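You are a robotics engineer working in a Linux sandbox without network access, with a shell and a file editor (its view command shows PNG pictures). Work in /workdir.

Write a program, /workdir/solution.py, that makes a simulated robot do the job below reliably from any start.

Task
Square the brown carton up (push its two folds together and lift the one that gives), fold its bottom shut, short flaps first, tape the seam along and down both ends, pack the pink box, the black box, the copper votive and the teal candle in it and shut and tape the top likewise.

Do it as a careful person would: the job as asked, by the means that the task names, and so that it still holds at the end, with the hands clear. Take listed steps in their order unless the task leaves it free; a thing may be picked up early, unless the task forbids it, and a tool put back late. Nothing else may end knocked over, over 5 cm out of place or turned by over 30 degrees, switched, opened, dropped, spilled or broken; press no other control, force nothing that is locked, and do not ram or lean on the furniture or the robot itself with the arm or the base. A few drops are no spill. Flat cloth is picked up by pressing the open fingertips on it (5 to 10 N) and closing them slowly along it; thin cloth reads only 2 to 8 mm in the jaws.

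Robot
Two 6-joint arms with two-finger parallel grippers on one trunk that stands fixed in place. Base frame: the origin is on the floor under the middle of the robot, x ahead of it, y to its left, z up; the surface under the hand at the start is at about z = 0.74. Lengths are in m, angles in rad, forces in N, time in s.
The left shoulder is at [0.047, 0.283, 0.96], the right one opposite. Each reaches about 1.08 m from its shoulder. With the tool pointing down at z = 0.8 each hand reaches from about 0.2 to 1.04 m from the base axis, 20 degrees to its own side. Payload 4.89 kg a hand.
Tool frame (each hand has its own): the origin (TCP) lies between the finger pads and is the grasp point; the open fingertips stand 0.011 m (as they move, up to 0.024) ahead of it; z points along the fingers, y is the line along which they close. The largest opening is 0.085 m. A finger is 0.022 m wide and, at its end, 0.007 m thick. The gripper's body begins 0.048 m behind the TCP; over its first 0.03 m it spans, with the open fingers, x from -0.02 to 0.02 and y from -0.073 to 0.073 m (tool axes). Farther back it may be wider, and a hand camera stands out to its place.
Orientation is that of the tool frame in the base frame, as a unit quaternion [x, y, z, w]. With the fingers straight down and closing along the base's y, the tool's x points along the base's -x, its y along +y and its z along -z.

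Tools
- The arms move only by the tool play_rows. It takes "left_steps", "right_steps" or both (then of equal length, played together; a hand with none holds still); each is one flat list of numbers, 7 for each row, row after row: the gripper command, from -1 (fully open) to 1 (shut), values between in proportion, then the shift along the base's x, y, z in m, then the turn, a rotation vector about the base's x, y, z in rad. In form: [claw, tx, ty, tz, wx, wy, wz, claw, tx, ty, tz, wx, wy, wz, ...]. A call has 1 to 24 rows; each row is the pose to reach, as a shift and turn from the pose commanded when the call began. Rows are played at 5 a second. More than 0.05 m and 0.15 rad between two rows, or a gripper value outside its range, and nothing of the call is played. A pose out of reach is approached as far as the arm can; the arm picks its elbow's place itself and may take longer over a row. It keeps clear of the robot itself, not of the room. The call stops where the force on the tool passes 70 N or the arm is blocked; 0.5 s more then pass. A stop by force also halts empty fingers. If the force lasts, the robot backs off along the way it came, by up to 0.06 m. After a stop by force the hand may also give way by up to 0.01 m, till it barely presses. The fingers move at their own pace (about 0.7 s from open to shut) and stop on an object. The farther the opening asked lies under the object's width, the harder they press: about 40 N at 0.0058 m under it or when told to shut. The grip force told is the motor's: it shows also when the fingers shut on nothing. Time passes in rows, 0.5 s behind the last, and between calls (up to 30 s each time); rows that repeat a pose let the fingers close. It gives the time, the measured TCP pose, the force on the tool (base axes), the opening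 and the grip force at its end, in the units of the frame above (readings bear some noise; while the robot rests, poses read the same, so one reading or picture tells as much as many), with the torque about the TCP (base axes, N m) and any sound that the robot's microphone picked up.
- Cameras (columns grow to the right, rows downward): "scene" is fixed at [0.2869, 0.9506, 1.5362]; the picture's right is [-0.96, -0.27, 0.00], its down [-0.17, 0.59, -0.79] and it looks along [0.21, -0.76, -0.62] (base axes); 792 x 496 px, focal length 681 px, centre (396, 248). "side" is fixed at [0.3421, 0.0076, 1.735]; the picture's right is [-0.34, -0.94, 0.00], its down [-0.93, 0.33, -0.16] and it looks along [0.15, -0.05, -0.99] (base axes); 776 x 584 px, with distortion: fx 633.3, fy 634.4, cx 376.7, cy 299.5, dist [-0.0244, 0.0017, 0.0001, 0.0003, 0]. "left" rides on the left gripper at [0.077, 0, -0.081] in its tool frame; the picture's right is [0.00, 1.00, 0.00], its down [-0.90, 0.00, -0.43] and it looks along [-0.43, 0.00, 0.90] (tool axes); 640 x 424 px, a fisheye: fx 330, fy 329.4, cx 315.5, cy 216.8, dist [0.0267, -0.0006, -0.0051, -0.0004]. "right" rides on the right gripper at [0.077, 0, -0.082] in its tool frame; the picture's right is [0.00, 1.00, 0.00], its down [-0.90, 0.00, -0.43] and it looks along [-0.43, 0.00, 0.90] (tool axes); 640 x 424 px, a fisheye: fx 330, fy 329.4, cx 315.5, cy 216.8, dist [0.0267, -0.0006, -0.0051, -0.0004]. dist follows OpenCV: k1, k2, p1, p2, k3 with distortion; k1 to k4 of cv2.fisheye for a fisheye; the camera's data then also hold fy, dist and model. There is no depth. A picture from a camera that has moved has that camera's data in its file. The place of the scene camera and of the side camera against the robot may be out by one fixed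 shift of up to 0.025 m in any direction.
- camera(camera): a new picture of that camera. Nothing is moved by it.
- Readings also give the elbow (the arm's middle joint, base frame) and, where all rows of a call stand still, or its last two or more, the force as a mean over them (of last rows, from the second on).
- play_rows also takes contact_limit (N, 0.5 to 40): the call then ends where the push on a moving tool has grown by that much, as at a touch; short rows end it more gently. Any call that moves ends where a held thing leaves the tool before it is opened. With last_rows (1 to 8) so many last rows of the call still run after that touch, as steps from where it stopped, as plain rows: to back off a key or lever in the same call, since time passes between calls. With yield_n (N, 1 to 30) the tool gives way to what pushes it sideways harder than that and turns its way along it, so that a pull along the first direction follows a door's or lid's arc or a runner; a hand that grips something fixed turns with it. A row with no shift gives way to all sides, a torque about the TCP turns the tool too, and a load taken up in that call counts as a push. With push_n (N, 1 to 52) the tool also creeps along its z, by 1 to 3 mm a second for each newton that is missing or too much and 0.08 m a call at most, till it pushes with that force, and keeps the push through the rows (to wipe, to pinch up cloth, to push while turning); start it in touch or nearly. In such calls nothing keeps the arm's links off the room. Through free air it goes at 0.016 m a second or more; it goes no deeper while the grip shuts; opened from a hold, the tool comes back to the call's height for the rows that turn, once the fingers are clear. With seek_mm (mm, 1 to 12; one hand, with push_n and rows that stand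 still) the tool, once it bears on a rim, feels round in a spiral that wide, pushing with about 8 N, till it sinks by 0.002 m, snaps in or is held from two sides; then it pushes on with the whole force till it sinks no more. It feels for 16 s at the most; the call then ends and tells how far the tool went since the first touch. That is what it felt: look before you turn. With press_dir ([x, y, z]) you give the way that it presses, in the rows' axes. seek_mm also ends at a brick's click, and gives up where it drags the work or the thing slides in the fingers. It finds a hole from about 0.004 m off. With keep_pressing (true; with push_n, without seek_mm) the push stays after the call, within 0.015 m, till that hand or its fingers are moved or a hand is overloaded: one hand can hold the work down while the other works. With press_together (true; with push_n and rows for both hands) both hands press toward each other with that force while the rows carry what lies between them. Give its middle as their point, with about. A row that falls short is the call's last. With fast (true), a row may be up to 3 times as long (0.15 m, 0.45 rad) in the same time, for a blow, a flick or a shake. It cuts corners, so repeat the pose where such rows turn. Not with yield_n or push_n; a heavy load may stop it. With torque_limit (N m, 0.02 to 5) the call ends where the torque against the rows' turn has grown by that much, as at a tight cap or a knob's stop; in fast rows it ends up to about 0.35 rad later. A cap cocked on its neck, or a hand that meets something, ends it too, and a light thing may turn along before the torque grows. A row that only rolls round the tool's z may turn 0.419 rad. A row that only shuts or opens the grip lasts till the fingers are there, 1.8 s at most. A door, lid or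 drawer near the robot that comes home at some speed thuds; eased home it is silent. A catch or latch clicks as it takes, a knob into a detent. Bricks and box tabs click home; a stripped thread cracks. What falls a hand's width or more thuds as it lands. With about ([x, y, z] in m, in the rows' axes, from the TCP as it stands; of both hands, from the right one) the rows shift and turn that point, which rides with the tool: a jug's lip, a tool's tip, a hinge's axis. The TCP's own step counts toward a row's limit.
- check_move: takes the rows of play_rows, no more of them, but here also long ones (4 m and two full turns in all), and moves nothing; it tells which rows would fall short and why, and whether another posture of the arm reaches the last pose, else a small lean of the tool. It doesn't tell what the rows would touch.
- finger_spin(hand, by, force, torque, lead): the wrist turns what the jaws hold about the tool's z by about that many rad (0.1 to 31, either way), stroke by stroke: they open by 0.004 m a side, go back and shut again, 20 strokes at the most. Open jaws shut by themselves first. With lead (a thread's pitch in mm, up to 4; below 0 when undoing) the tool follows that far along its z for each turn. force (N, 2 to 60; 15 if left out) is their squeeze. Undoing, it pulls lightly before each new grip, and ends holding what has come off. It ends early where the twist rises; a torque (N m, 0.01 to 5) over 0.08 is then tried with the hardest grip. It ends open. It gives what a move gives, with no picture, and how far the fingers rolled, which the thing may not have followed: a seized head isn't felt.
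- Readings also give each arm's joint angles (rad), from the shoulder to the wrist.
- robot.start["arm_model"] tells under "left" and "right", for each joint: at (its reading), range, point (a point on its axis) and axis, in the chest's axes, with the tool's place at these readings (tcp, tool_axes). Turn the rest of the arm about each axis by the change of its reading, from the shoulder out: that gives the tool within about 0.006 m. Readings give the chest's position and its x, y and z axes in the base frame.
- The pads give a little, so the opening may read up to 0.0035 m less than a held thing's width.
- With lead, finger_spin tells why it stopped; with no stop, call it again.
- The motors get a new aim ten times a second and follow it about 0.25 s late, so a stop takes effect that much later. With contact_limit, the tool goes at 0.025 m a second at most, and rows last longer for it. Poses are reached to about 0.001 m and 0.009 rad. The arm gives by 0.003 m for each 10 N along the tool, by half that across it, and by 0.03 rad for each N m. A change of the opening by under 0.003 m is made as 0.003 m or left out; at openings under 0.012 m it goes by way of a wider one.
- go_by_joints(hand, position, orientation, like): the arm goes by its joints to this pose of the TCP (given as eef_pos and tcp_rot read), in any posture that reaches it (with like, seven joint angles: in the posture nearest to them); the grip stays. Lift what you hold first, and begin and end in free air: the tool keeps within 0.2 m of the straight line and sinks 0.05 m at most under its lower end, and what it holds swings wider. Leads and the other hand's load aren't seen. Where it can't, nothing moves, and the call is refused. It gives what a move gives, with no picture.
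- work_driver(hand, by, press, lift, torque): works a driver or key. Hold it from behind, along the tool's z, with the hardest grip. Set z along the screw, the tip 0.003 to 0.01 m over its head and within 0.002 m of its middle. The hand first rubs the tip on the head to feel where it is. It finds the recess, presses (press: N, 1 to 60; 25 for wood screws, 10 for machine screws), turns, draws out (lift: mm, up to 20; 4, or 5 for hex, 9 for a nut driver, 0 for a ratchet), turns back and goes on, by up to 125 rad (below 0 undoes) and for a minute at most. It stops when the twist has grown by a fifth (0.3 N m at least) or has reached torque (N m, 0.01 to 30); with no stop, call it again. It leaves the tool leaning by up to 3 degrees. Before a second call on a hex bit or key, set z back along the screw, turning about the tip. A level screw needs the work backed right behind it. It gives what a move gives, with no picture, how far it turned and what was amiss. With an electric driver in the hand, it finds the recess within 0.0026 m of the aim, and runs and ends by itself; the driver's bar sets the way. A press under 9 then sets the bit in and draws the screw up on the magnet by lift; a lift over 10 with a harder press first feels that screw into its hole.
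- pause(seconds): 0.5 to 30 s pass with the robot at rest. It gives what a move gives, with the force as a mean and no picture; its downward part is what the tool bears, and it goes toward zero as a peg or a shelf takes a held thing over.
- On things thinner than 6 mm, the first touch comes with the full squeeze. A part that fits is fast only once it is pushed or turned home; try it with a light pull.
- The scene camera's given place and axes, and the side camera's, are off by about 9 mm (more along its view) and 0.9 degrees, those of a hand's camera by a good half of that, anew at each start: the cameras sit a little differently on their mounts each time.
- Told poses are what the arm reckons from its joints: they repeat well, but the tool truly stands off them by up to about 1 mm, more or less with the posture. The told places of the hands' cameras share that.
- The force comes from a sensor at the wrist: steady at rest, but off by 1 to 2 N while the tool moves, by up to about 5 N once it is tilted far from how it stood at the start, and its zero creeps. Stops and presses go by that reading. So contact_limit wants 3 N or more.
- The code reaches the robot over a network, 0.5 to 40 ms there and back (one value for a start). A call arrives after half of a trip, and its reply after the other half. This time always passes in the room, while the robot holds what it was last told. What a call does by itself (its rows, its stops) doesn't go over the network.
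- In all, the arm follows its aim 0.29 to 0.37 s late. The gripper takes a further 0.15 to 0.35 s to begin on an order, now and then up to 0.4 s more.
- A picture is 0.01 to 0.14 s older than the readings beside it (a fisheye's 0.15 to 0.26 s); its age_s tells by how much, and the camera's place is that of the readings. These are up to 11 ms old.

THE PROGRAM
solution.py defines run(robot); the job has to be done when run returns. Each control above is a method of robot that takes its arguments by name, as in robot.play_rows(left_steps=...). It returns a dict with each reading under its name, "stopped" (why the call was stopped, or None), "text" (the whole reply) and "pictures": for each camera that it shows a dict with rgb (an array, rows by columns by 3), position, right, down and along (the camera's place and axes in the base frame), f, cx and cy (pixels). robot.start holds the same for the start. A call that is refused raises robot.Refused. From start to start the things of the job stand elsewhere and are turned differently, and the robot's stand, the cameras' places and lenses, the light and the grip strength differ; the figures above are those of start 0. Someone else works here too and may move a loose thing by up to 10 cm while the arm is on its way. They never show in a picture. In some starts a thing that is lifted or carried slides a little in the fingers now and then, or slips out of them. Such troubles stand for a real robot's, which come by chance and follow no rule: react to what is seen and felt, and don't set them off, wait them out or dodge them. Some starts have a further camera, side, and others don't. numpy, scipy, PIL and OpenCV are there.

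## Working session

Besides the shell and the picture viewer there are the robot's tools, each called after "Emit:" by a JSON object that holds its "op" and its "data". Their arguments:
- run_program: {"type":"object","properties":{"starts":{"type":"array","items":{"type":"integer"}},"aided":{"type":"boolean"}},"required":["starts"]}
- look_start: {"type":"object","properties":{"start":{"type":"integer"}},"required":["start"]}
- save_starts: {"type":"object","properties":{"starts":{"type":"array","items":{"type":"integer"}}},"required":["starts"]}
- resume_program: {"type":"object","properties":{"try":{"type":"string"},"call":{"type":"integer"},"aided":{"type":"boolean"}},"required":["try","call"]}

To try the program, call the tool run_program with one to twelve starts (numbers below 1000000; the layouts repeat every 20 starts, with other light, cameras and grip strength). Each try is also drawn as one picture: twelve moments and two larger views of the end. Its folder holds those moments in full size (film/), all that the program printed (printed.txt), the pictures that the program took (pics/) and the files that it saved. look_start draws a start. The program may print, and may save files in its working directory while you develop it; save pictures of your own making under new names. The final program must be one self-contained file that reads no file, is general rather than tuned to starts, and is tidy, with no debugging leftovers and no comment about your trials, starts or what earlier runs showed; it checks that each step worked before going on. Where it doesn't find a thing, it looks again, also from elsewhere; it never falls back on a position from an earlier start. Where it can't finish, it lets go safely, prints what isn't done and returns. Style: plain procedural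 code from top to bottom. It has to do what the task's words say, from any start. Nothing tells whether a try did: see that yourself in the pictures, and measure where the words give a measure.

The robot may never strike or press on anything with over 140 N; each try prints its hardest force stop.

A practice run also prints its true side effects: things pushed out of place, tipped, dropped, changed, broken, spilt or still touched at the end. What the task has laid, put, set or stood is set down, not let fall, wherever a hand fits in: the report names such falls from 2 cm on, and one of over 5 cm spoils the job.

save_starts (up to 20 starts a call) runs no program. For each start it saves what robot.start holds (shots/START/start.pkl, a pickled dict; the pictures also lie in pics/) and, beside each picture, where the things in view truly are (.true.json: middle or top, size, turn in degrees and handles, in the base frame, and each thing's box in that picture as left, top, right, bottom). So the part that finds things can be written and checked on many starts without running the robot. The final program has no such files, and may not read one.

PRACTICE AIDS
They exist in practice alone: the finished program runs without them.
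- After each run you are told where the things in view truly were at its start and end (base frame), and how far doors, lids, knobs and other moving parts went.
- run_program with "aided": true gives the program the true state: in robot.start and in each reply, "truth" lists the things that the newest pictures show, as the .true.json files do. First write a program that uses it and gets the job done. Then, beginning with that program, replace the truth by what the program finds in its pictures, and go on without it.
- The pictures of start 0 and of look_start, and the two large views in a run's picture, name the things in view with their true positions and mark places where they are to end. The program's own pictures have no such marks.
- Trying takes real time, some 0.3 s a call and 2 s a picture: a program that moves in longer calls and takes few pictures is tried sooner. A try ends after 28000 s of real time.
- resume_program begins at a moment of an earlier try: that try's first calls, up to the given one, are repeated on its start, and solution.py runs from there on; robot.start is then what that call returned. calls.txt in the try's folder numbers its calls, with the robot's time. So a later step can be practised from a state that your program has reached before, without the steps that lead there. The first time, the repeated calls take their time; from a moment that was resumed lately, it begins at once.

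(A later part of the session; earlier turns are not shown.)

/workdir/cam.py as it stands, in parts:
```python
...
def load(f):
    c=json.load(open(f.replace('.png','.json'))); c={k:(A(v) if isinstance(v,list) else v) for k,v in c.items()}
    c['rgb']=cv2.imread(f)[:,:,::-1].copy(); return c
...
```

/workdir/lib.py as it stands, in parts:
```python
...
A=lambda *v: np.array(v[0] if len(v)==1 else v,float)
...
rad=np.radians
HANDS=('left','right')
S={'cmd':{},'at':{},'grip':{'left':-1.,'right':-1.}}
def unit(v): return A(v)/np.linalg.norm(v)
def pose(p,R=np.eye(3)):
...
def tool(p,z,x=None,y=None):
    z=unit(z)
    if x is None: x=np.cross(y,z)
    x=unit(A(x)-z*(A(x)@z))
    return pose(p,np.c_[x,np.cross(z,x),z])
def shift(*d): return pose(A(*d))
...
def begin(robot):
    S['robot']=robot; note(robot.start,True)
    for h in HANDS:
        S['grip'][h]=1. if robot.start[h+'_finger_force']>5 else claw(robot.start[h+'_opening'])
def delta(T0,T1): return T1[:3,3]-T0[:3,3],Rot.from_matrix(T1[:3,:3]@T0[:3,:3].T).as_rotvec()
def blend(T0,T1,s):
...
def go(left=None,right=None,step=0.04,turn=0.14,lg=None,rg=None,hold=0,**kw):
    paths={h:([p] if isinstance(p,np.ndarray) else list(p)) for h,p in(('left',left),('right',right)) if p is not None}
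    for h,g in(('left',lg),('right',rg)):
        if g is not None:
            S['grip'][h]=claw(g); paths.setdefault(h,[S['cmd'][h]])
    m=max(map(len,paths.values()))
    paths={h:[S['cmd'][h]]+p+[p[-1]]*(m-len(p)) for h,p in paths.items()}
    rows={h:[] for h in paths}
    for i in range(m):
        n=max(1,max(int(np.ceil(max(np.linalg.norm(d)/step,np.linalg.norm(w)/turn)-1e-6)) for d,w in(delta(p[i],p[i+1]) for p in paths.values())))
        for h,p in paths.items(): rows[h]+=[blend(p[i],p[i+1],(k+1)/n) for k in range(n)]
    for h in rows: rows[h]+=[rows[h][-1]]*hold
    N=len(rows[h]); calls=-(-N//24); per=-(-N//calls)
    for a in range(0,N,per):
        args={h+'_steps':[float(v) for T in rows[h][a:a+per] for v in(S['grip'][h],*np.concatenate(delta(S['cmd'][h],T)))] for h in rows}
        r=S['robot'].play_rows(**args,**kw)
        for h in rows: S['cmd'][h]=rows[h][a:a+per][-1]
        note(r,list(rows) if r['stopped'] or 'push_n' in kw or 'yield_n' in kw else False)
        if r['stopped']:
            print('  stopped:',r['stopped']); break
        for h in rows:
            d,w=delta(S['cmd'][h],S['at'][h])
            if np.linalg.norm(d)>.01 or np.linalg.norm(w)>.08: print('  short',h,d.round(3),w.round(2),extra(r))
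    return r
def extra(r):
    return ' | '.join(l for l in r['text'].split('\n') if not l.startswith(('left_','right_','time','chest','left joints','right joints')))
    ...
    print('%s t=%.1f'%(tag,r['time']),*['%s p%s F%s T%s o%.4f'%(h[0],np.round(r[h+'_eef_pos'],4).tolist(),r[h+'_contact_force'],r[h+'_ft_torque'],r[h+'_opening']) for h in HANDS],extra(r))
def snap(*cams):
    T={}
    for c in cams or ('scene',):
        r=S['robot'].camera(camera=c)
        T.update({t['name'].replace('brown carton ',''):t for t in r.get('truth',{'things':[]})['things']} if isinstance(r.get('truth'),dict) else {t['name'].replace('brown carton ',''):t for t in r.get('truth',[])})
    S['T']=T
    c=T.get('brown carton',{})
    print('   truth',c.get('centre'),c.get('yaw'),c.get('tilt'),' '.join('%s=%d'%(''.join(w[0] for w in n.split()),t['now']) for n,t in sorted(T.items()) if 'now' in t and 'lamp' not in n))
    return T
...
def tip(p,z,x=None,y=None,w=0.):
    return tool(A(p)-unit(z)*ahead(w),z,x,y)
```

View /workdir/v/a.png

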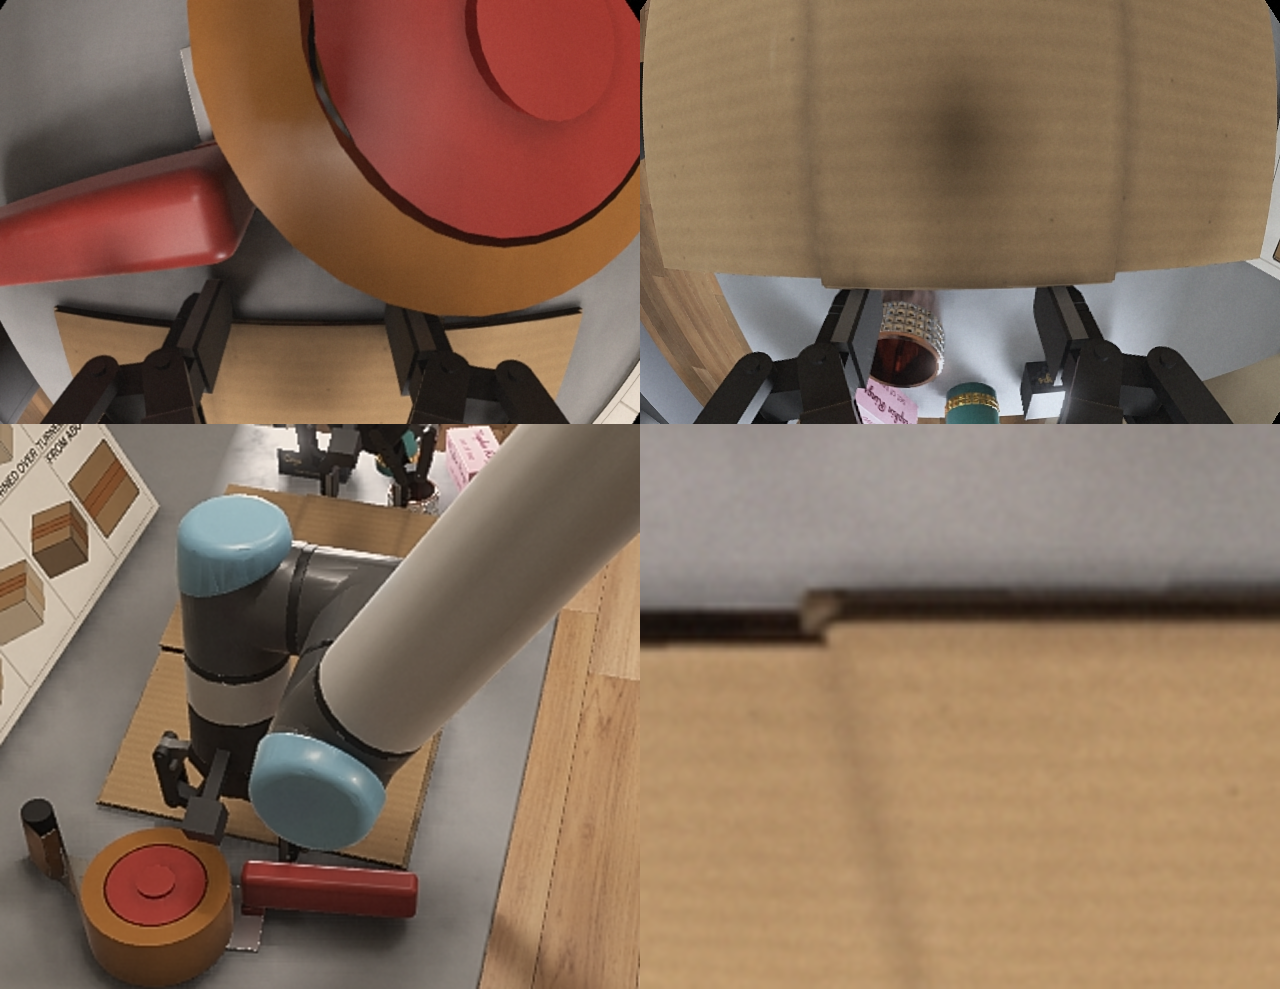

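```bash
cd /workdir; cat >> lib.py <<'E'
def rep(tag='',hands=HANDS):
    r=S['r']
    print('%s %.0fs'%(tag,r['time']),*['%s%s F%s'%(h[0],np.round(A(r[h+'_eef_pos'])*1000).astype(int).tolist(),r[h+'_contact_force']) for h in hands],extra(r)[:150])
E
cat > e1.py <<'E'
def run(robot):
    begin(robot)
    for k in range(10):
        go(right=shift(0,.003,0)@S['cmd']['right'],hold=1); rep('push')
        if k%3==0: snap('side')
        if S['r']['left_contact_force'][1]>50: break
    snap('scene')
E
./mk e1.py
```

```text
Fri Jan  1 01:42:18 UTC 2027
```

Emit:
{"op": "resume_program", "data": {"try": "004_start0", "call": 22, "aided": true}}

```text
start 0: the program ran to its end; ended at 31 s after 15 calls; force stops 0; side effects: carton is still touched; carton right is still touched; carton back is still touched; carton left is still touched; picture: runs/006_start0/film.png
truly, at the start (base frame, m): brown carton middle [0.545, 0.16, 0.742], turned -90.0 degrees; pink box middle [0.465, -0.274, 0.763], turned 117.0 degrees; brown carton inside top [0.5, 0.16, 0.823], turned -90.0 degrees; black box middle [0.645, -0.255, 0.757], turned 0.0 degrees; copper votive middle [0.512, -0.15, 0.771], turned 135.0 degrees; teal candle middle [0.559, -0.283, 0.773], turned 24.0 degrees; brown carton left top flap middle [0.632, 0.185, 0.748], turned to 0.0 degrees (shut 90.0, open 0.0); brown carton front top flap middle [0.636, 0.16, 0.742], turned to 0.0 degrees (shut 90.0, open 0.0); brown carton left wall middle [0.545, 0.185, 0.748], turned to 2.0 degrees (shut 90.0, open 0.0); red tape gun middle [0.549, 0.374, 0.769], turned 10.0 degrees; carton leaflet middle [0.884, 0.08, 0.873], turned -90.0 degrees; brown carton left bottom flap middle [0.458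, 0.185, 0.748], turned to 0.0 degrees (shut 90.0, open 0.0); brown carton back top flap middle [0.636, 0.0, 0.751], turned to 0.0 degrees (shut 90.0, open 0.0); brown carton front bottom flap middle [0.454, 0.16, 0.742], turned to 0.0 degrees (shut 90.0, open 0.0); brown carton back wall middle [0.545, 0.0, 0.751], turned to 178.0 degrees (shut 90.0, open 0.0); brown carton right top flap middle [0.632, -0.025, 0.745], turned to -0.0 degrees (shut 90.0, open 0.0)
truly, at the end (base frame, m): brown carton middle [0.55, 0.19, 0.742], turned -90.0 degrees; pink box middle [0.465, -0.274, 0.763], turned 117.0 degrees; brown carton inside top [0.506, 0.19, 0.824], turned -90.0 degrees; black box middle [0.645, -0.255, 0.757], turned 0.0 degrees; copper votive middle [0.512, -0.152, 0.771], turned 135.0 degrees; teal candle middle [0.559, -0.283, 0.773], turned 24.0 degrees; red tape gun middle [0.549, 0.374, 0.769], turned 10.0 degrees; brown carton left wall middle [0.55, 0.216, 0.749], turned to 2.0 degrees (shut 90.0, open 0.0); brown carton back wall middle [0.55, 0.03, 0.751], turned to 178.0 degrees (shut 90.0, open 0.0); brown carton left bottom flap middle [0.463, 0.215, 0.749], turned to 0.0 degrees (shut 90.0, open 0.0); brown carton left top flap middle [0.638, 0.216, 0.749], turned to 0.0 degrees (shut 90.0, open 0.0); brown carton back bottom flap middle [0.459, 0.03, 0.751], turned to 0.0 degrees (shut 90.0, open 0.0); brown carton front bottom flap middle [0.459, 0.19, 0.742], turned to -0.0 degrees (shut 90.0, open 0.0); brown carton back top flap middle [0.642, 0.031, 0.751], turned to 0.0 degrees (shut 90.0, open 0.0); brown carton front top flap middle [0.642, 0.19, 0.742], turned to -0.0 degrees (shut 90.0, open 0.0); carton leaflet middle [0.884, 0.08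, 0.873], turned -90.0 degrees
truly, parts that move: brown carton left top flap turns from 90 (shut) to 0 (open) degrees: 0 at the start, 0 to 0 on the way, 0 at the end; brown carton front top flap turns from 90 (shut) to 0 (open) degrees: 0 at the start, 0 to 0 on the way, -0 at the end; brown carton left wall turns from 90 (shut) to 0 (open) degrees: 2 at the start, 2 to 2 on the way, 2 at the end; brown carton left bottom flap turns from 90 (shut) to 0 (open) degrees: 0 at the start, 0 to 0 on the way, 0 at the end; brown carton back top flap turns from 90 (shut) to 0 (open) degrees: 0 at the start, 0 to 0 on the way, 0 at the end; brown carton front bottom flap turns from 90 (shut) to 0 (open) degrees: 0 at the start, 0 to 0 on the way, -0 at the end; brown carton back wall turns from 90 (shut) to 0 (open) degrees: 178 at the start, 178 to 178 on the way, 178 at the end; brown carton right top flap turns from 90 (shut) to 0 (open) degrees: -0 at the start, -0 to -0 on the way, -0 at the end
push 21s l[545, 293, 761] F[-0.3, 8.2, 0.5] r[546, -98, 760] F[0.4, -9.4, 0.6] 
   truth [0.55, 0.178, 0.742] -90.0 0 bbf=0 btf=0 bw=178 fbf=0 ftf=0 lbf=0 ltf=0 lw=2
push 22s l[545, 295, 761] F[-1.0, 13.4, 0.1] r[546, -96, 760] F[0.6, -14.7, 1.3] 
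push 23s l[545, 296, 761] F[-0.8, 16.8, 0.7] r[545, -95, 760] F[0.8, -18.6, 1.5] 
push 24s l[545, 297, 761] F[-1.1, 20.4, 1.1] r[546, -94, 760] F[0.7, -22.4, 2.4] 
   truth [0.55, 0.182, 0.742] -90.0 0 bbf=0 btf=0 bw=178 fbf=0 ftf=0 lbf=0 ltf=0 lw=2
push 26s l[545, 299, 761] F[-1.4, 26.4, 1.3] r[545, -92, 760] F[0.9, -28.6, 2.9] 
push 27s l[546, 300, 762] F[-1.0, 31.2, 1.8] r[546, -90, 760] F[0.3, -34.3, 3.9] 
  short right [ 0.    -0.01  -0.001] [-0.02  0.   -0.  ] 
push 28s l[546, 302, 762] F[-0.8, 35.9, 2.3] r[546, -89, 759] F[0.8, -39.3, 4.4] 
   truth [0.55, 0.186, 0.742] -90.0 0 bbf=0 btf=0 bw=178 fbf=0 ftf=0 lbf=0 ltf=0 lw=2
  short right [ 0.    -0.012 -0.001] [-0.02  0.   -0.  ] 
push 29s l[546, 303, 762] F[-1.1, 40.1, 2.2] r[546, -87, 759] F[1.0, -44.1, 5.1] 
  short right [ 0.001 -0.013 -0.   ] [-0.03  0.    0.  ] 
push 30s l[546, 304, 762] F[-1.4, 44.7, 2.6] r[546, -86, 760] F[-0.4, -48.7, 5.3] 
  short right [ 0.001 -0.015 -0.   ] [-0.03  0.    0.  ] 
push 31s l[546, 305, 762] F[-1.1, 48.3, 2.5] r[546, -84, 760] F[0.2, -51.7, 5.9] 
   truth [0.55, 0.19, 0.742] -90.0 0 bbf=0 btf=0 bw=178 fbf=0 ftf=0 lbf=0 ltf=0 lw=2
   truth [0.55, 0.19, 0.742] -90.0 0 bbf=0 btf=0 bw=178 fbf=0 ftf=0 lbf=0 ltf=0 lw=2
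```

```bash
cd /workdir; sed -n 1,14p runs/004_start0/calls.txt; cat > e1.py <<'E'
def run(robot):
    begin(robot)
    x=0.549; w=0.05
    def R(y,z,t): return tip([x,y,z],[0,np.sin(rad(t)),-np.cos(rad(t))],x=[0,1,0],w=w)
    def L(y,z,t): return tip([x,y,z],[0,-np.sin(rad(t)),-np.cos(rad(t))],x=[0,1,0],w=w)
    yl=.278; yr=yl-.37
    go(L(yl+.02,.78,6),R(yr-.016,.78,6),lg=w,rg=w)
    go(L(yl+.02,.748,6),R(yr-.016,.748,6))
    go(left=L(yl+.02,.736,6),contact_limit=4,step=.002); rep('l'); 
    go(right=R(yr-.016,.736,6),contact_limit=4,step=.002); rep('r')
    go(S['cmd']['left'],S['cmd']['right'],hold=2); rep('still')
    z={h:S['at'][h][2,3]-S['r'][h+'_contact_force'][2]*0 for h in HANDS}
    go(shift(0,0,.0012)@S['cmd']['left'],shift(0,0,.0065)@S['cmd']['right'],hold=2); rep('up')
    go(shift(0,-.006,0)@S['cmd']['left'],shift(0,.002,0)@S['cmd']['right'],hold=2); rep('in')
    snap('left','right')
    for k in range(8):
        go(shift(0,-.002,0)@S['cmd']['left'],shift(0,.002,0)@S['cmd']['right'],hold=1); rep('push')
        if k%2==1: snap('side')
        if S['r']['left_contact_force'][1]>45: break
    snap('scene')
E
./mk e1.py
```

```text
1 0.1 s camera
2 3.1 s play_rows
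3 4.8 s play_rows
4 7.1 s play_rows
5 9.1 s play_rows
6 9.1 s camera
7 10.0 s play_rows
8 11.7 s play_rows
9 12.6 s play_rows
10 12.6 s camera
11 12.6 s camera
12 12.6 s camera
13 13.5 s play_rows
14 14.8 s play_rows
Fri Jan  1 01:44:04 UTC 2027
```

Emit:
{"op": "resume_program", "data": {"try": "004_start0", "call": 8, "aided": true}}

```text
start 0: the program ran to its end; ended at 30 s after 22 calls; force stops 0; side effects: carton is still touched; carton right is still touched; carton back is still touched; carton left is still touched; picture: runs/007_start0/film.png
truly, at the start (base frame, m): brown carton middle [0.545, 0.16, 0.742], turned -90.0 degrees; pink box middle [0.465, -0.274, 0.763], turned 117.0 degrees; brown carton inside top [0.5, 0.16, 0.823], turned -90.0 degrees; black box middle [0.645, -0.255, 0.757], turned 0.0 degrees; copper votive middle [0.512, -0.15, 0.771], turned 135.0 degrees; teal candle middle [0.559, -0.283, 0.773], turned 24.0 degrees; brown carton left top flap middle [0.632, 0.185, 0.748], turned to 0.0 degrees (shut 90.0, open 0.0); brown carton front top flap middle [0.636, 0.16, 0.742], turned to 0.0 degrees (shut 90.0, open 0.0); brown carton left wall middle [0.545, 0.185, 0.748], turned to 2.0 degrees (shut 90.0, open 0.0); red tape gun middle [0.549, 0.374, 0.769], turned 10.0 degrees; carton leaflet middle [0.884, 0.08, 0.873], turned -90.0 degrees; brown carton left bottom flap middle [0.458, 0.185, 0.748], turned to 0.0 degrees (shut 90.0, open 0.0); brown carton back top flap middle [0.636, 0.0, 0.751], turned to 0.0 degrees (shut 90.0, open 0.0); brown carton front bottom flap middle [0.454, 0.16, 0.742], turned to 0.0 degrees (shut 90.0, open 0.0); brown carton back wall middle [0.545, 0.0, 0.751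], turned to 178.0 degrees (shut 90.0, open 0.0); brown carton right top flap middle [0.632, -0.025, 0.745], turned to -0.0 degrees (shut 90.0, open 0.0)
truly, at the end (base frame, m): brown carton middle [0.55, 0.173, 0.742], turned -90.0 degrees; pink box middle [0.465, -0.274, 0.763], turned 117.0 degrees; brown carton inside top [0.505, 0.173, 0.824], turned -90.0 degrees; black box middle [0.645, -0.255, 0.757], turned 0.0 degrees; copper votive middle [0.511, -0.154, 0.771], turned 136.0 degrees; teal candle middle [0.559, -0.283, 0.773], turned 24.0 degrees; brown carton left wall middle [0.55, 0.198, 0.749], turned to 2.0 degrees (shut 90.0, open 0.0); red tape gun middle [0.549, 0.374, 0.769], turned 10.0 degrees; brown carton back wall middle [0.55, 0.013, 0.751], turned to 178.0 degrees (shut 90.0, open 0.0); brown carton left top flap middle [0.637, 0.198, 0.749], turned to 0.0 degrees (shut 90.0, open 0.0); brown carton left bottom flap middle [0.462, 0.198, 0.749], turned to 0.0 degrees (shut 90.0, open 0.0); brown carton back bottom flap middle [0.458, 0.013, 0.751], turned to 0.0 degrees (shut 90.0, open 0.0); brown carton front top flap middle [0.641, 0.173, 0.742], turned to 0.0 degrees (shut 90.0, open 0.0); brown carton back top flap middle [0.641, 0.013, 0.751], turned to 0.0 degrees (shut 90.0, open 0.0); brown carton front bottom flap middle [0.458, 0.173, 0.742], turned to -0.0 degrees (shut 90.0, open 0.0); carton leaflet middle [0.884, 0.08, 0.873], turned -90.0 degrees
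truly, parts that move: brown carton left top flap turns from 90 (shut) to 0 (open) degrees: 0 at the start, 0 to 0 on the way, 0 at the end; brown carton front top flap turns from 90 (shut) to 0 (open) degrees: 0 at the start, 0 to 0 on the way, 0 at the end; brown carton left wall turns from 90 (shut) to 0 (open) degrees: 2 at the start, 2 to 2 on the way, 2 at the end; brown carton left bottom flap turns from 90 (shut) to 0 (open) degrees: 0 at the start, 0 to 0 on the way, 0 at the end; brown carton back top flap turns from 90 (shut) to 0 (open) degrees: 0 at the start, 0 to 0 on the way, 0 at the end; brown carton front bottom flap turns from 90 (shut) to 0 (open) degrees: 0 at the start, 0 to 0 on the way, -0 at the end; brown carton back wall turns from 90 (shut) to 0 (open) degrees: 178 at the start, 178 to 178 on the way, 178 at the end; brown carton right top flap turns from 90 (shut) to 0 (open) degrees: -0 at the start, -0 to -0 on the way, 0 at the end
  stopped: stopped in row 5 (left hand): the force on the tool changed by as much as was asked; the commanded pose now lies on the row's line, as far along as the tool got
l 16s l[550, 300, 762] F[0.1, 0.0, 0.3] r[549, -110, 767] F[0.6, 0.0, 0.5] stopped in row 5 (left hand): the force on the tool changed by as much as was asked; the commanded pose now lies on the row's line, as far along as th
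  stopped: stopped in row 5 (right hand): the force on the tool changed by as much as was asked; the commanded pose now lies on the row's line, as far along as the tool got
r 17s l[550, 300, 762] F[-0.1, 0.2, -0.2] r[549, -109, 762] F[0.1, -0.1, 0.6] stopped in row 5 (right hand): the force on the tool changed by as much as was asked; the commanded pose now lies on the row's line, as far along as t
still 18s l[550, 300, 762] F[-0.1, 0.2, -0.1] r[549, -109, 762] F[0.2, 0.0, 0.8] 
up 20s l[550, 300, 763] F[-0.3, 0.1, 0.3] r[549, -110, 769] F[0.4, 0.2, 0.0] 
in 21s l[549, 294, 763] F[-0.2, 0.8, 0.2] r[548, -107, 768] F[0.4, 0.4, 0.5] 
   truth [0.549, 0.173, 0.742] -90.0 0 bbf=0 btf=0 bw=178 fbf=0 ftf=0 lbf=0 ltf=0 lw=2 rbf=0 rtf=0 rw=2
push 22s l[550, 292, 763] F[-0.5, 0.5, 0.3] r[548, -105, 769] F[0.3, -0.4, 0.4] 
push 23s l[549, 291, 763] F[-0.1, 4.6, 0.1] r[549, -105, 769] F[0.3, -4.3, 0.6] 
   truth [0.549, 0.173, 0.742] -90.0 0 bbf=0 btf=0 bw=178 fbf=0 ftf=0 lbf=0 ltf=0 lw=2
push 24s l[549, 290, 763] F[0.1, 9.6, 0.2] r[549, -105, 769] F[0.6, -9.3, 1.0] 
push 25s l[550, 290, 764] F[-0.4, 14.1, 0.4] r[549, -104, 769] F[0.2, -14.6, 1.2] 
   truth [0.549, 0.173, 0.742] -90.0 0 bbf=0 btf=0 bw=178 fbf=0 ftf=0 lbf=0 ltf=0 lw=2
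push 26s l[550, 290, 764] F[-0.1, 20.2, 0.2] r[549, -104, 769] F[0.2, -20.8, 1.3] 
push 27s l[550, 290, 764] F[-0.1, 26.5, 1.0] r[550, -104, 769] F[0.4, -27.0, 1.4] 
   truth [0.549, 0.173, 0.742] -90.0 0 bbf=0 btf=0 bw=178 fbf=0 ftf=0 lbf=0 ltf=0 lw=2
  short left [0.001 0.01  0.001] [0.03 0.   0.  ] 
  short right [ 0.001 -0.011  0.   ] [-0.03 -0.   -0.  ] 
push 29s l[550, 290, 764] F[-0.9, 32.9, 1.2] r[550, -104, 769] F[-0.6, -31.6, 2.7] 
  short left [0.001 0.012 0.001] [ 0.04 -0.    0.  ] 
  short right [ 0.001 -0.012  0.   ] [-0.04 -0.   -0.  ] 
push 30s l[550, 290, 764] F[-1.0, 39.8, 1.4] r[550, -104, 769] F[-1.0, -38.9, 3.0] 
   truth [0.55, 0.173, 0.742] -90.0 0 bbf=0 btf=0 bw=178 fbf=0 ftf=0 lbf=0 ltf=0 lw=2
   truth [0.55, 0.173, 0.742] -90.0 0 bbf=0 btf=0 bw=178 fbf=0 ftf=0 lbf=0 ltf=0 lw=2
```

```bash
cd /workdir; tail -12 runs/007_start0/calls.txt | tr '\n' ';'; cat >> lib.py <<'E'
def extra(r):
    return ' | '.join(l for l in r['text'].split('\n') if not l.startswith(('left_','right_','time','chest','left joints','right joints','stopped in')))
E
sed -i "s/print('  stopped:',r\['stopped'\])/print('  stopped:',r['stopped'][:75])/; s/np.linalg.norm(d)>.01 or/np.linalg.norm(d)>.016 or/" lib.py
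cat > e1.py <<'E'
def run(robot):
    begin(robot)
    for h in HANDS:
        F=A(robot.start[h+'_contact_force']); S['cmd'][h]=shift(0,-F[1]*.0003,0)@S['cmd'][h]
    P0=S['cmd']['right'].copy()
    for a in (1,3,6,10,15):
        go(S['cmd']['left'],shift(0,.16*(1-np.cos(rad(a+2))),.16*np.sin(rad(a)))@P0,hold=1,step=.005); rep('a%d'%a); snap('side')
    snap('scene','left','right')
E
./mk e1.py
```

```text
19 23.1 s play_rows;20 23.1 s camera;21 24.2 s play_rows;22 25.3 s play_rows;23 25.3 s camera;24 26.4 s play_rows;25 27.4 s play_rows;26 27.5 s camera;27 28.6 s play_rows;28 29.7 s play_rows;29 29.7 s camera;30 29.7 s camera;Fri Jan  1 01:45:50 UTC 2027
```

Emit:
{"op": "resume_program", "data": {"try": "007_start0", "call": 25, "aided": true}}

```text
start 0: the program ran to its end; ended at 34 s after 13 calls; force stops 0; side effects: carton right is still touched; carton back is still touched; carton left is still touched; picture: runs/008_start0/film.png
truly, at the start (base frame, m): brown carton middle [0.545, 0.16, 0.742], turned -90.0 degrees; pink box middle [0.465, -0.274, 0.763], turned 117.0 degrees; brown carton inside top [0.5, 0.16, 0.823], turned -90.0 degrees; black box middle [0.645, -0.255, 0.757], turned 0.0 degrees; copper votive middle [0.512, -0.15, 0.771], turned 135.0 degrees; teal candle middle [0.559, -0.283, 0.773], turned 24.0 degrees; brown carton left top flap middle [0.632, 0.185, 0.748], turned to 0.0 degrees (shut 90.0, open 0.0); brown carton front top flap middle [0.636, 0.16, 0.742], turned to 0.0 degrees (shut 90.0, open 0.0); brown carton left wall middle [0.545, 0.185, 0.748], turned to 2.0 degrees (shut 90.0, open 0.0); red tape gun middle [0.549, 0.374, 0.769], turned 10.0 degrees; carton leaflet middle [0.884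, 0.08, 0.873], turned -90.0 degrees; brown carton left bottom flap middle [0.458, 0.185, 0.748], turned to 0.0 degrees (shut 90.0, open 0.0); brown carton back top flap middle [0.636, 0.0, 0.751], turned to 0.0 degrees (shut 90.0, open 0.0); brown carton front bottom flap middle [0.454, 0.16, 0.742], turned to 0.0 degrees (shut 90.0, open 0.0); brown carton back wall middle [0.545, 0.0, 0.751], turned to 178.0 degrees (shut 90.0, open 0.0); brown carton right top flap middle [0.632, -0.025, 0.745], turned to -0.0 degrees (shut 90.0, open 0.0)
truly, at the end (base frame, m): brown carton middle [0.549, 0.173, 0.742], turned -90.0 degrees; pink box middle [0.465, -0.274, 0.763], turned 117.0 degrees; brown carton inside top [0.504, 0.173, 0.824], turned -90.0 degrees; black box middle [0.645, -0.255, 0.757], turned 0.0 degrees; copper votive middle [0.511, -0.154, 0.771], turned 136.0 degrees; teal candle middle [0.559, -0.283, 0.773], turned 24.0 degrees; brown carton left wall middle [0.549, 0.202, 0.77], turned to 17.7 degrees (shut 90.0, open 0.0); red tape gun middle [0.549, 0.374, 0.769], turned 10.0 degrees; brown carton back wall middle [0.549, 0.02, 0.794], turned to 162.3 degrees (shut 90.0, open 0.0); brown carton left top flap middle [0.636, 0.202, 0.77], turned to 0.0 degrees (shut 90.0, open 0.0); brown carton left bottom flap middle [0.461, 0.202, 0.77], turned to 0.0 degrees (shut 90.0, open 0.0); brown carton back bottom flap middle [0.458, 0.02, 0.794], turned to 0.0 degrees (shut 90.0, open 0.0); brown carton back top flap middle [0.641, 0.021, 0.794], turned to 0.0 degrees (shut 90.0, open 0.0); brown carton front top flap middle [0.64, 0.173, 0.742], turned to 0.0 degrees (shut 90.0, open 0.0); brown carton front bottom flap middle [0.458, 0.172, 0.742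], turned to -0.0 degrees (shut 90.0, open 0.0); carton leaflet middle [0.884, 0.08, 0.873], turned -90.0 degrees
truly, parts that move: brown carton left top flap turns from 90 (shut) to 0 (open) degrees: 0 at the start, 0 to 0 on the way, 0 at the end; brown carton front top flap turns from 90 (shut) to 0 (open) degrees: 0 at the start, 0 to 0 on the way, 0 at the end; brown carton left wall turns from 90 (shut) to 0 (open) degrees: 2 at the start, 2 to 17.7 on the way, 17.7 at the end; brown carton left bottom flap turns from 90 (shut) to 0 (open) degrees: 0 at the start, 0 to 0 on the way, 0 at the end; brown carton back top flap turns from 90 (shut) to 0 (open) degrees: 0 at the start, 0 to 0 on the way, 0 at the end; brown carton front bottom flap turns from 90 (shut) to 0 (open) degrees: 0 at the start, 0 to 0 on the way, -0 at the end; brown carton back wall turns from 90 (shut) to 0 (open) degrees: 178 at the start, 162.3 to 178 on the way, 162.3 at the end; brown carton right top flap turns from 90 (shut) to 0 (open) degrees: -0 at the start, -0 to -0 on the way, -0 at the end
a1 28s l[550, 290, 764] F[0.0, 27.1, -0.4] r[550, -103, 771] F[0.4, -26.7, 0.3] 
   truth [0.549, 0.173, 0.742] -90.0 0 bbf=0 btf=0 bw=177 fbf=0 ftf=0 lbf=0 ltf=0 lw=2
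a3 30s l[549, 290, 764] F[-0.4, 27.1, -0.6] r[549, -103, 776] F[0.3, -26.3, 0.7] 
   truth [0.549, 0.173, 0.742] -90.0 0 bbf=0 btf=0 bw=175 fbf=0 ftf=0 lbf=0 ltf=0 lw=4
a6 31s l[549, 290, 764] F[-0.3, 27.1, -0.5] r[549, -102, 785] F[0.2, -26.0, 2.0] 
   truth [0.549, 0.173, 0.742] -90.0 0 bbf=0 btf=0 bw=172 fbf=0 ftf=0 lbf=0 ltf=0 lw=8
a10 33s l[549, 290, 763] F[-0.2, 27.4, -1.2] r[550, -100, 797] F[0.1, -26.3, 3.3] 
   truth [0.549, 0.173, 0.742] -90.0 0 bbf=0 btf=0 bw=167 fbf=0 ftf=0 lbf=0 ltf=0 lw=12
a15 34s l[549, 290, 763] F[-0.6, 28.3, -1.3] r[550, -96, 812] F[-0.4, -26.5, 6.2] 
   truth [0.549, 0.173, 0.742] -90.0 0 bbf=0 btf=0 bw=162 fbf=0 ftf=0 lbf=0 ltf=0 lw=17
   truth [0.549, 0.173, 0.742] -90.0 0 bbf=0 btf=0 bw=162 fbf=0 ftf=0 lbf=0 ltf=0 lw=17
```

```bash
cd /workdir; cat > e1.py <<'E'
def run(robot):
    begin(robot)
    x=0.549; w=0.05
    def E(y,z,t,s):
        T=tool([x,y,z],[0,s*np.sin(rad(t)),-np.cos(rad(t))],x=[0,1,0]); return T@shift(-s*.011,0,-.021)
    def both(th,F,tl=6,tr=6):
        HL=A(.277,.7433); HR=A(.068-.16*np.cos(rad(th)),.7433+.16*np.sin(rad(th))); u=unit(HL-HR)*F*.00035
        return E(*(HL-[u[0],0]),tl,-1),E(*(HR+u),tr,1)
    last=17.7
    for th,F in ((25,15),(35,10),(45,8),(60,8),(75,8)):
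        P=[both(t,F) for t in np.linspace(last,th,4)[1:]]; last=th
        go([p[0] for p in P],[p[1] for p in P],hold=3,step=.01); rep('a%d'%th); snap('side')
    snap('scene','right')
    for th in (70,60,50):
        go(*both(th,0),hold=3,step=.01); rep('b%d'%th); snap('side')
    go(shift(0,.01,.03)@S['cmd']['left'],shift(0,-.04,.03)@S['cmd']['right'],hold=3); rep('free'); snap('side')
    robot.pause(seconds=5); snap('scene')
E
./mk e1.py
```

```text
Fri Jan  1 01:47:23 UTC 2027
```

Emit:
{"op": "resume_program", "data": {"try": "008_start0", "call": 35, "aided": true}}

```text
start 0: the program ran to its end; ended at 58 s after 22 calls; force stops 0; side effects: none; picture: runs/009_start0/film.png
truly, at the start (base frame, m): brown carton middle [0.545, 0.16, 0.742], turned -90.0 degrees; pink box middle [0.465, -0.274, 0.763], turned 117.0 degrees; brown carton inside top [0.5, 0.16, 0.823], turned -90.0 degrees; black box middle [0.645, -0.255, 0.757], turned 0.0 degrees; copper votive middle [0.512, -0.15, 0.771], turned 135.0 degrees; teal candle middle [0.559, -0.283, 0.773], turned 24.0 degrees; brown carton left top flap middle [0.632, 0.185, 0.748], turned to 0.0 degrees (shut 90.0, open 0.0); brown carton front top flap middle [0.636, 0.16, 0.742], turned to 0.0 degrees (shut 90.0, open 0.0); brown carton left wall middle [0.545, 0.185, 0.748], turned to 2.0 degrees (shut 90.0, open 0.0); red tape gun middle [0.549, 0.374, 0.769], turned 10.0 degrees; carton leaflet middle [0.884, 0.08, 0.873], turned -90.0 degrees; brown carton left bottom flap middle [0.458, 0.185, 0.748], turned to 0.0 degrees (shut 90.0, open 0.0); brown carton back top flap middle [0.636, 0.0, 0.751], turned to 0.0 degrees (shut 90.0, open 0.0); brown carton front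 bottom flap middle [0.454, 0.16, 0.742], turned to 0.0 degrees (shut 90.0, open 0.0); brown carton back wall middle [0.545, 0.0, 0.751], turned to 178.0 degrees (shut 90.0, open 0.0); brown carton right top flap middle [0.632, -0.025, 0.745], turned to -0.0 degrees (shut 90.0, open 0.0)
truly, at the end (base frame, m): brown carton middle [0.549, 0.165, 0.742], turned -90.0 degrees; pink box middle [0.465, -0.274, 0.763], turned 117.0 degrees; brown carton inside top [0.504, 0.165, 0.823], turned -90.0 degrees; black box middle [0.645, -0.255, 0.757], turned 0.0 degrees; copper votive middle [0.511, -0.154, 0.771], turned 136.0 degrees; teal candle middle [0.559, -0.283, 0.773], turned 24.0 degrees; brown carton left wall middle [0.549, 0.199, 0.781], turned to 26.1 degrees (shut 90.0, open 0.0); red tape gun middle [0.549, 0.374, 0.769], turned 10.0 degrees; brown carton left top flap middle [0.636, 0.199, 0.781], turned to 0.0 degrees (shut 90.0, open 0.0); brown carton left bottom flap middle [0.461, 0.199, 0.781], turned to 0.0 degrees (shut 90.0, open 0.0); brown carton back wall middle [0.549, 0.021, 0.816], turned to 153.9 degrees (shut 90.0, open 0.0); brown carton front top flap middle [0.64, 0.165, 0.742], turned to 0.2 degrees (shut 90.0, open 0.0); brown carton front bottom flap middle [0.457, 0.165, 0.742], turned to 0.0 degrees (shut 90.0, open 0.0); brown carton back bottom flap middle [0.457, 0.021, 0.816], turned to 0.0 degrees (shut 90.0, open 0.0); brown carton back top flap middle [0.64, 0.021, 0.816], turned to 0.0 degrees (shut 90.0, open 0.0); brown carton right bottom flap middle [0.461, -0.013, 0.777], turned to 0.0 degrees (shut 90.0, open 0.0)
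truly, parts that move: brown carton left top flap turns from 90 (shut) to 0 (open) degrees: 0 at the start, 0 to 0 on the way, 0 at the end; brown carton front top flap turns from 90 (shut) to 0 (open) degrees: 0 at the start, 0 to 0.2 on the way, 0.2 at the end; brown carton left wall turns from 90 (shut) to 0 (open) degrees: 2 at the start, 2 to 81.5 on the way, 26.1 at the end; brown carton left bottom flap turns from 90 (shut) to 0 (open) degrees: 0 at the start, 0 to 0 on the way, 0 at the end; brown carton back top flap turns from 90 (shut) to 0 (open) degrees: 0 at the start, 0 to 0 on the way, 0 at the end; brown carton front bottom flap turns from 90 (shut) to 0 (open) degrees: 0 at the start, 0 to 0 on the way, 0 at the end; brown carton back wall turns from 90 (shut) to 0 (open) degrees: 178 at the start, 98.5 to 178 on the way, 153.9 at the end; brown carton right top flap turns from 90 (shut) to 0 (open) degrees: -0 at the start, -0 to -0 on the way, 0 at the end
a25 36s l[550, 290, 763] F[0.6, 43.9, -0.9] r[550, -89, 834] F[-0.3, -39.2, 16.4] 
   truth [0.549, 0.172, 0.742] -90.0 0 bbf=0 btf=0 bw=153 ftf=0 lbf=0 ltf=0 lw=26 rbf=0 rtf=0
a35 38s l[549, 289, 764] F[0.4, 36.2, -0.8] r[550, -73, 860] F[-1.3, -30.6, 20.2] 
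   truth [0.549, 0.171, 0.742] -90.0 0 bbf=0 btf=0 bw=142 ftf=0 lbf=0 ltf=0 lw=38 rbf=0 rtf=0
a45 40s l[550, 288, 763] F[0.4, 30.1, -1.3] r[550, -54, 883] F[-1.0, -22.4, 22.6] 
   truth [0.549, 0.169, 0.742] -90.0 0 bbf=0 btf=0 bw=130 lbf=0 ltf=0 lw=49 rbf=0 rtf=0 rw=49
a60 43s l[549, 283, 763] F[0.5, 13.4, -1.5] r[550, -18, 910] F[-2.1, -12.0, 25.6] 
   truth [0.549, 0.162, 0.742] -90.0 0 bbf=0 btf=0 bw=112 ftf=0 lbf=0 ltf=0 lw=67 rbf=0 rtf=0 rw=67
  short left [ 0.002 -0.002  0.001] [-0.09 -0.   -0.  ] 
a75 46s l[551, 285, 764] F[0.5, 25.9, -1.0] r[550, 18, 920] F[0.3, -22.1, 14.8] 
   truth [0.55, 0.162, 0.744] -90.0 1 bbf=0 btf=0 bw=98 fbf=0 ftf=0 lbf=0 ltf=0 lw=81 rbf=0
   truth [0.55, 0.162, 0.744] -90.0 1 bbf=0 btf=0 bw=98 fbf=0 ftf=0 lbf=0 ltf=0 lw=81 rbf=0 rtf=0 rw=81
b70 48s l[550, 284, 763] F[0.6, 8.7, -1.3] r[549, 6, 918] F[0.1, -8.6, 13.1] 
   truth [0.55, 0.162, 0.743] -90.0 1 bbf=0 btf=0 bw=103 ftf=0 lbf=0 ltf=0 lw=76 rbf=0 rtf=0 rw=76
b60 50s l[550, 283, 763] F[0.5, 6.1, -1.2] r[550, -20, 909] F[-1.5, -9.2, 20.8] 
   truth [0.549, 0.162, 0.743] -90.0 0 bbf=0 btf=0 bw=113 ftf=0 lbf=0 ltf=0 lw=66 rbf=0 rtf=0 rw=66
b50 52s l[550, 283, 764] F[0.4, 8.3, -1.4] r[550, -45, 894] F[-0.8, -16.6, 24.3] 
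   truth [0.549, 0.163, 0.742] -90.0 0 bbf=0 btf=0 bw=123 ftf=0 lbf=0 ltf=0 lw=56 rbf=0 rtf=0 rw=56
  stopped: stopped in row 3 (right hand): the held thing left the tool; the commanded 
free 53s l[549, 291, 793] F[0.1, -0.3, -0.2] r[548, -79, 913] F[0.5, 0.3, -0.2] 
   truth [0.549, 0.165, 0.742] -90.0 0 bbf=0 btf=0 bw=153 fbf=0 ftf=0 lbf=0 ltf=0 lw=26 rw=26
   truth [0.549, 0.165, 0.742] -90.0 0 bbf=0 btf=0 bw=153 fbf=0 ftf=0 lbf=0 ltf=0 lw=26 rw=26
```

```bash
cd /workdir; python3 - <<'E'
s=open('lib.py').read()
i=s.index('def extra(r):'); j=s.index('def snap(')
s=s[:i]+s[j:]
s=s.replace("""        if r['stopped']:
""","""        keep()
        if r['stopped']:
""")
s=s.replace("""def delta(T0,T1)""","""    t=robot.start.get('time')
    for e in LOG:
        if e['t']<=t+1e-6: S['cmd'].update(e['cmd']); S['grip'].update(e['grip']); M.clear(); M.update(e['M'])
    LOG[:]=[e for e in LOG if e['t']<=t+1e-6]
def keep():
    import copy
    LOG.append(copy.deepcopy({'t':S['r']['time'],'cmd':S['cmd'],'grip':S['grip'],'M':M})); pickle.dump(LOG,open('state.pkl','wb'))
def mark(n):
    keep(); print('== %s t=%.1f'%(n,S['r']['time']))
def delta(T0,T1)""")
s=s.replace("HANDS=('left','right')","HANDS=('left','right')\nLOG=[]\nM={}")
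open('lib.py','w').write(s)
E
cat > mk <<'E'
#!/usr/bin/env python3
import sys,pickle,glob,re,subprocess,base64,zlib
a=sys.argv[1:]; files=[x for x in a if x.endswith('.py')]; rest=[x for x in a if not x.endswith('.py')]
s=open('lib.py').read()+''.join(open(f).read() for f in files)
if rest:
    d=glob.glob('runs/%03d_*'%int(rest[0]))[0]; t=float(rest[1]) if len(rest)>1 else 1e9
    L=[e for e in pickle.load(open(d+'/state.pkl','rb')) if e['t']<=t+.051][-1:]
    c=[l.split() for l in open(d+'/calls.txt')]; c=[x for x in c if float(x[1])<=L[0]['t']+.051 and x[3]!='camera'][-1]
    print('resume',d[5:],'call',c)
    s=s.replace('LOG=[]','import base64,zlib\nLOG=pickle.loads(zlib.decompress(base64.b64decode(%r)))'%base64.b64encode(zlib.compress(pickle.dumps(L))))
open('solution.py','w').write(s); compile(s,'solution.py','exec'); subprocess.run('date')
E
cat > e1.py <<'E'
def run(robot):
    begin(robot)
    x=0.545; w=0.05
    def E(y,z,t,s):
        T=tool([x,y,z],[0,s*np.sin(rad(t)),-np.cos(rad(t))],x=[0,1,0]); return T@shift(-s*.011,0,-.021)
    go(E(.29,.95,6,-1),E(.05,.95,0,1),lg=w,rg=w)
    go(right=E(.05,.77,0,1))
    go(right=E(.05,.7505,0,1),step=.01); rep('touch r')
    go(right=E(.07,.7505,0,1),step=.005); rep('slid')
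    go(right=E(.07,.78,0,1))
    T=snap('side')
    yl=T['brown carton']['centre'][1]+.105; yr=yl-.37; x=T['brown carton']['centre'][0]
    go(E(yl+.006,.78,6,-1),E(yr-.003,.78,6,1))
    go(E(yl+.006,.7433,6,-1),E(yr-.003,.749,6,1),step=.02)
    def both(th,F,r=.16,tl=6,tr=6):
        c,s=np.cos(rad(th)),np.sin(rad(th))
        sl=.16*(1-np.cos(rad(min(th,90))))
        HL=A(yl-sl,.7433); H=A(yl-sl-.21,.7433); HR=H+A(-.16*c,.16*s); u=unit(HL-HR)*F*.00035
        if r<.16: HR=HR+(.16-r)*A(np.sin(rad(6)),-1) if th<84 else H+A(-r*c,r*s)
        return E(*(HL-[u[0],0]),tl,-1),E(*(HR+u),tr,1)
    go(*both(2,25),step=.003); rep('push')
    def arc(a,b,F0,F1,r0=.16,r1=.16,left=True):
        n=int(abs(b-a)/4)+1
        P=[both(a+(b-a)*k/n,F0+(F1-F0)*k/n,r0+(r1-r0)*k/n,tl=np.interp(a+(b-a)*k/n,[45,100],[6,30])) for k in range(1,n+1)]
        go([p[0] for p in P] if left else None,[p[1] for p in P],hold=3,step=.015); rep('a%d'%b); snap('side')
    arc(2,14,25,25); arc(14,30,25,2); mark('open')
    arc(30,45,2,0,.16,.145); arc(45,70,0,0,.145,.145); arc(70,100,0,0,.145,.145); snap('scene'); mark('100')
    go(left=shift(0,.04,0)@S['cmd']['left']); go(left=shift(0,.1,.2)@S['cmd']['left']); snap('side')
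    arc(100,120,0,0,.145,.145,False); arc(120,145,0,0,.145,.145,False); snap('scene')
    arc(145,110,0,0,.145,.145,False); arc(110,70,0,0,.145,.145,False); snap('scene')
E
./mk e1.py
```

```text
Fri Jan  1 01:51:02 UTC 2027
```

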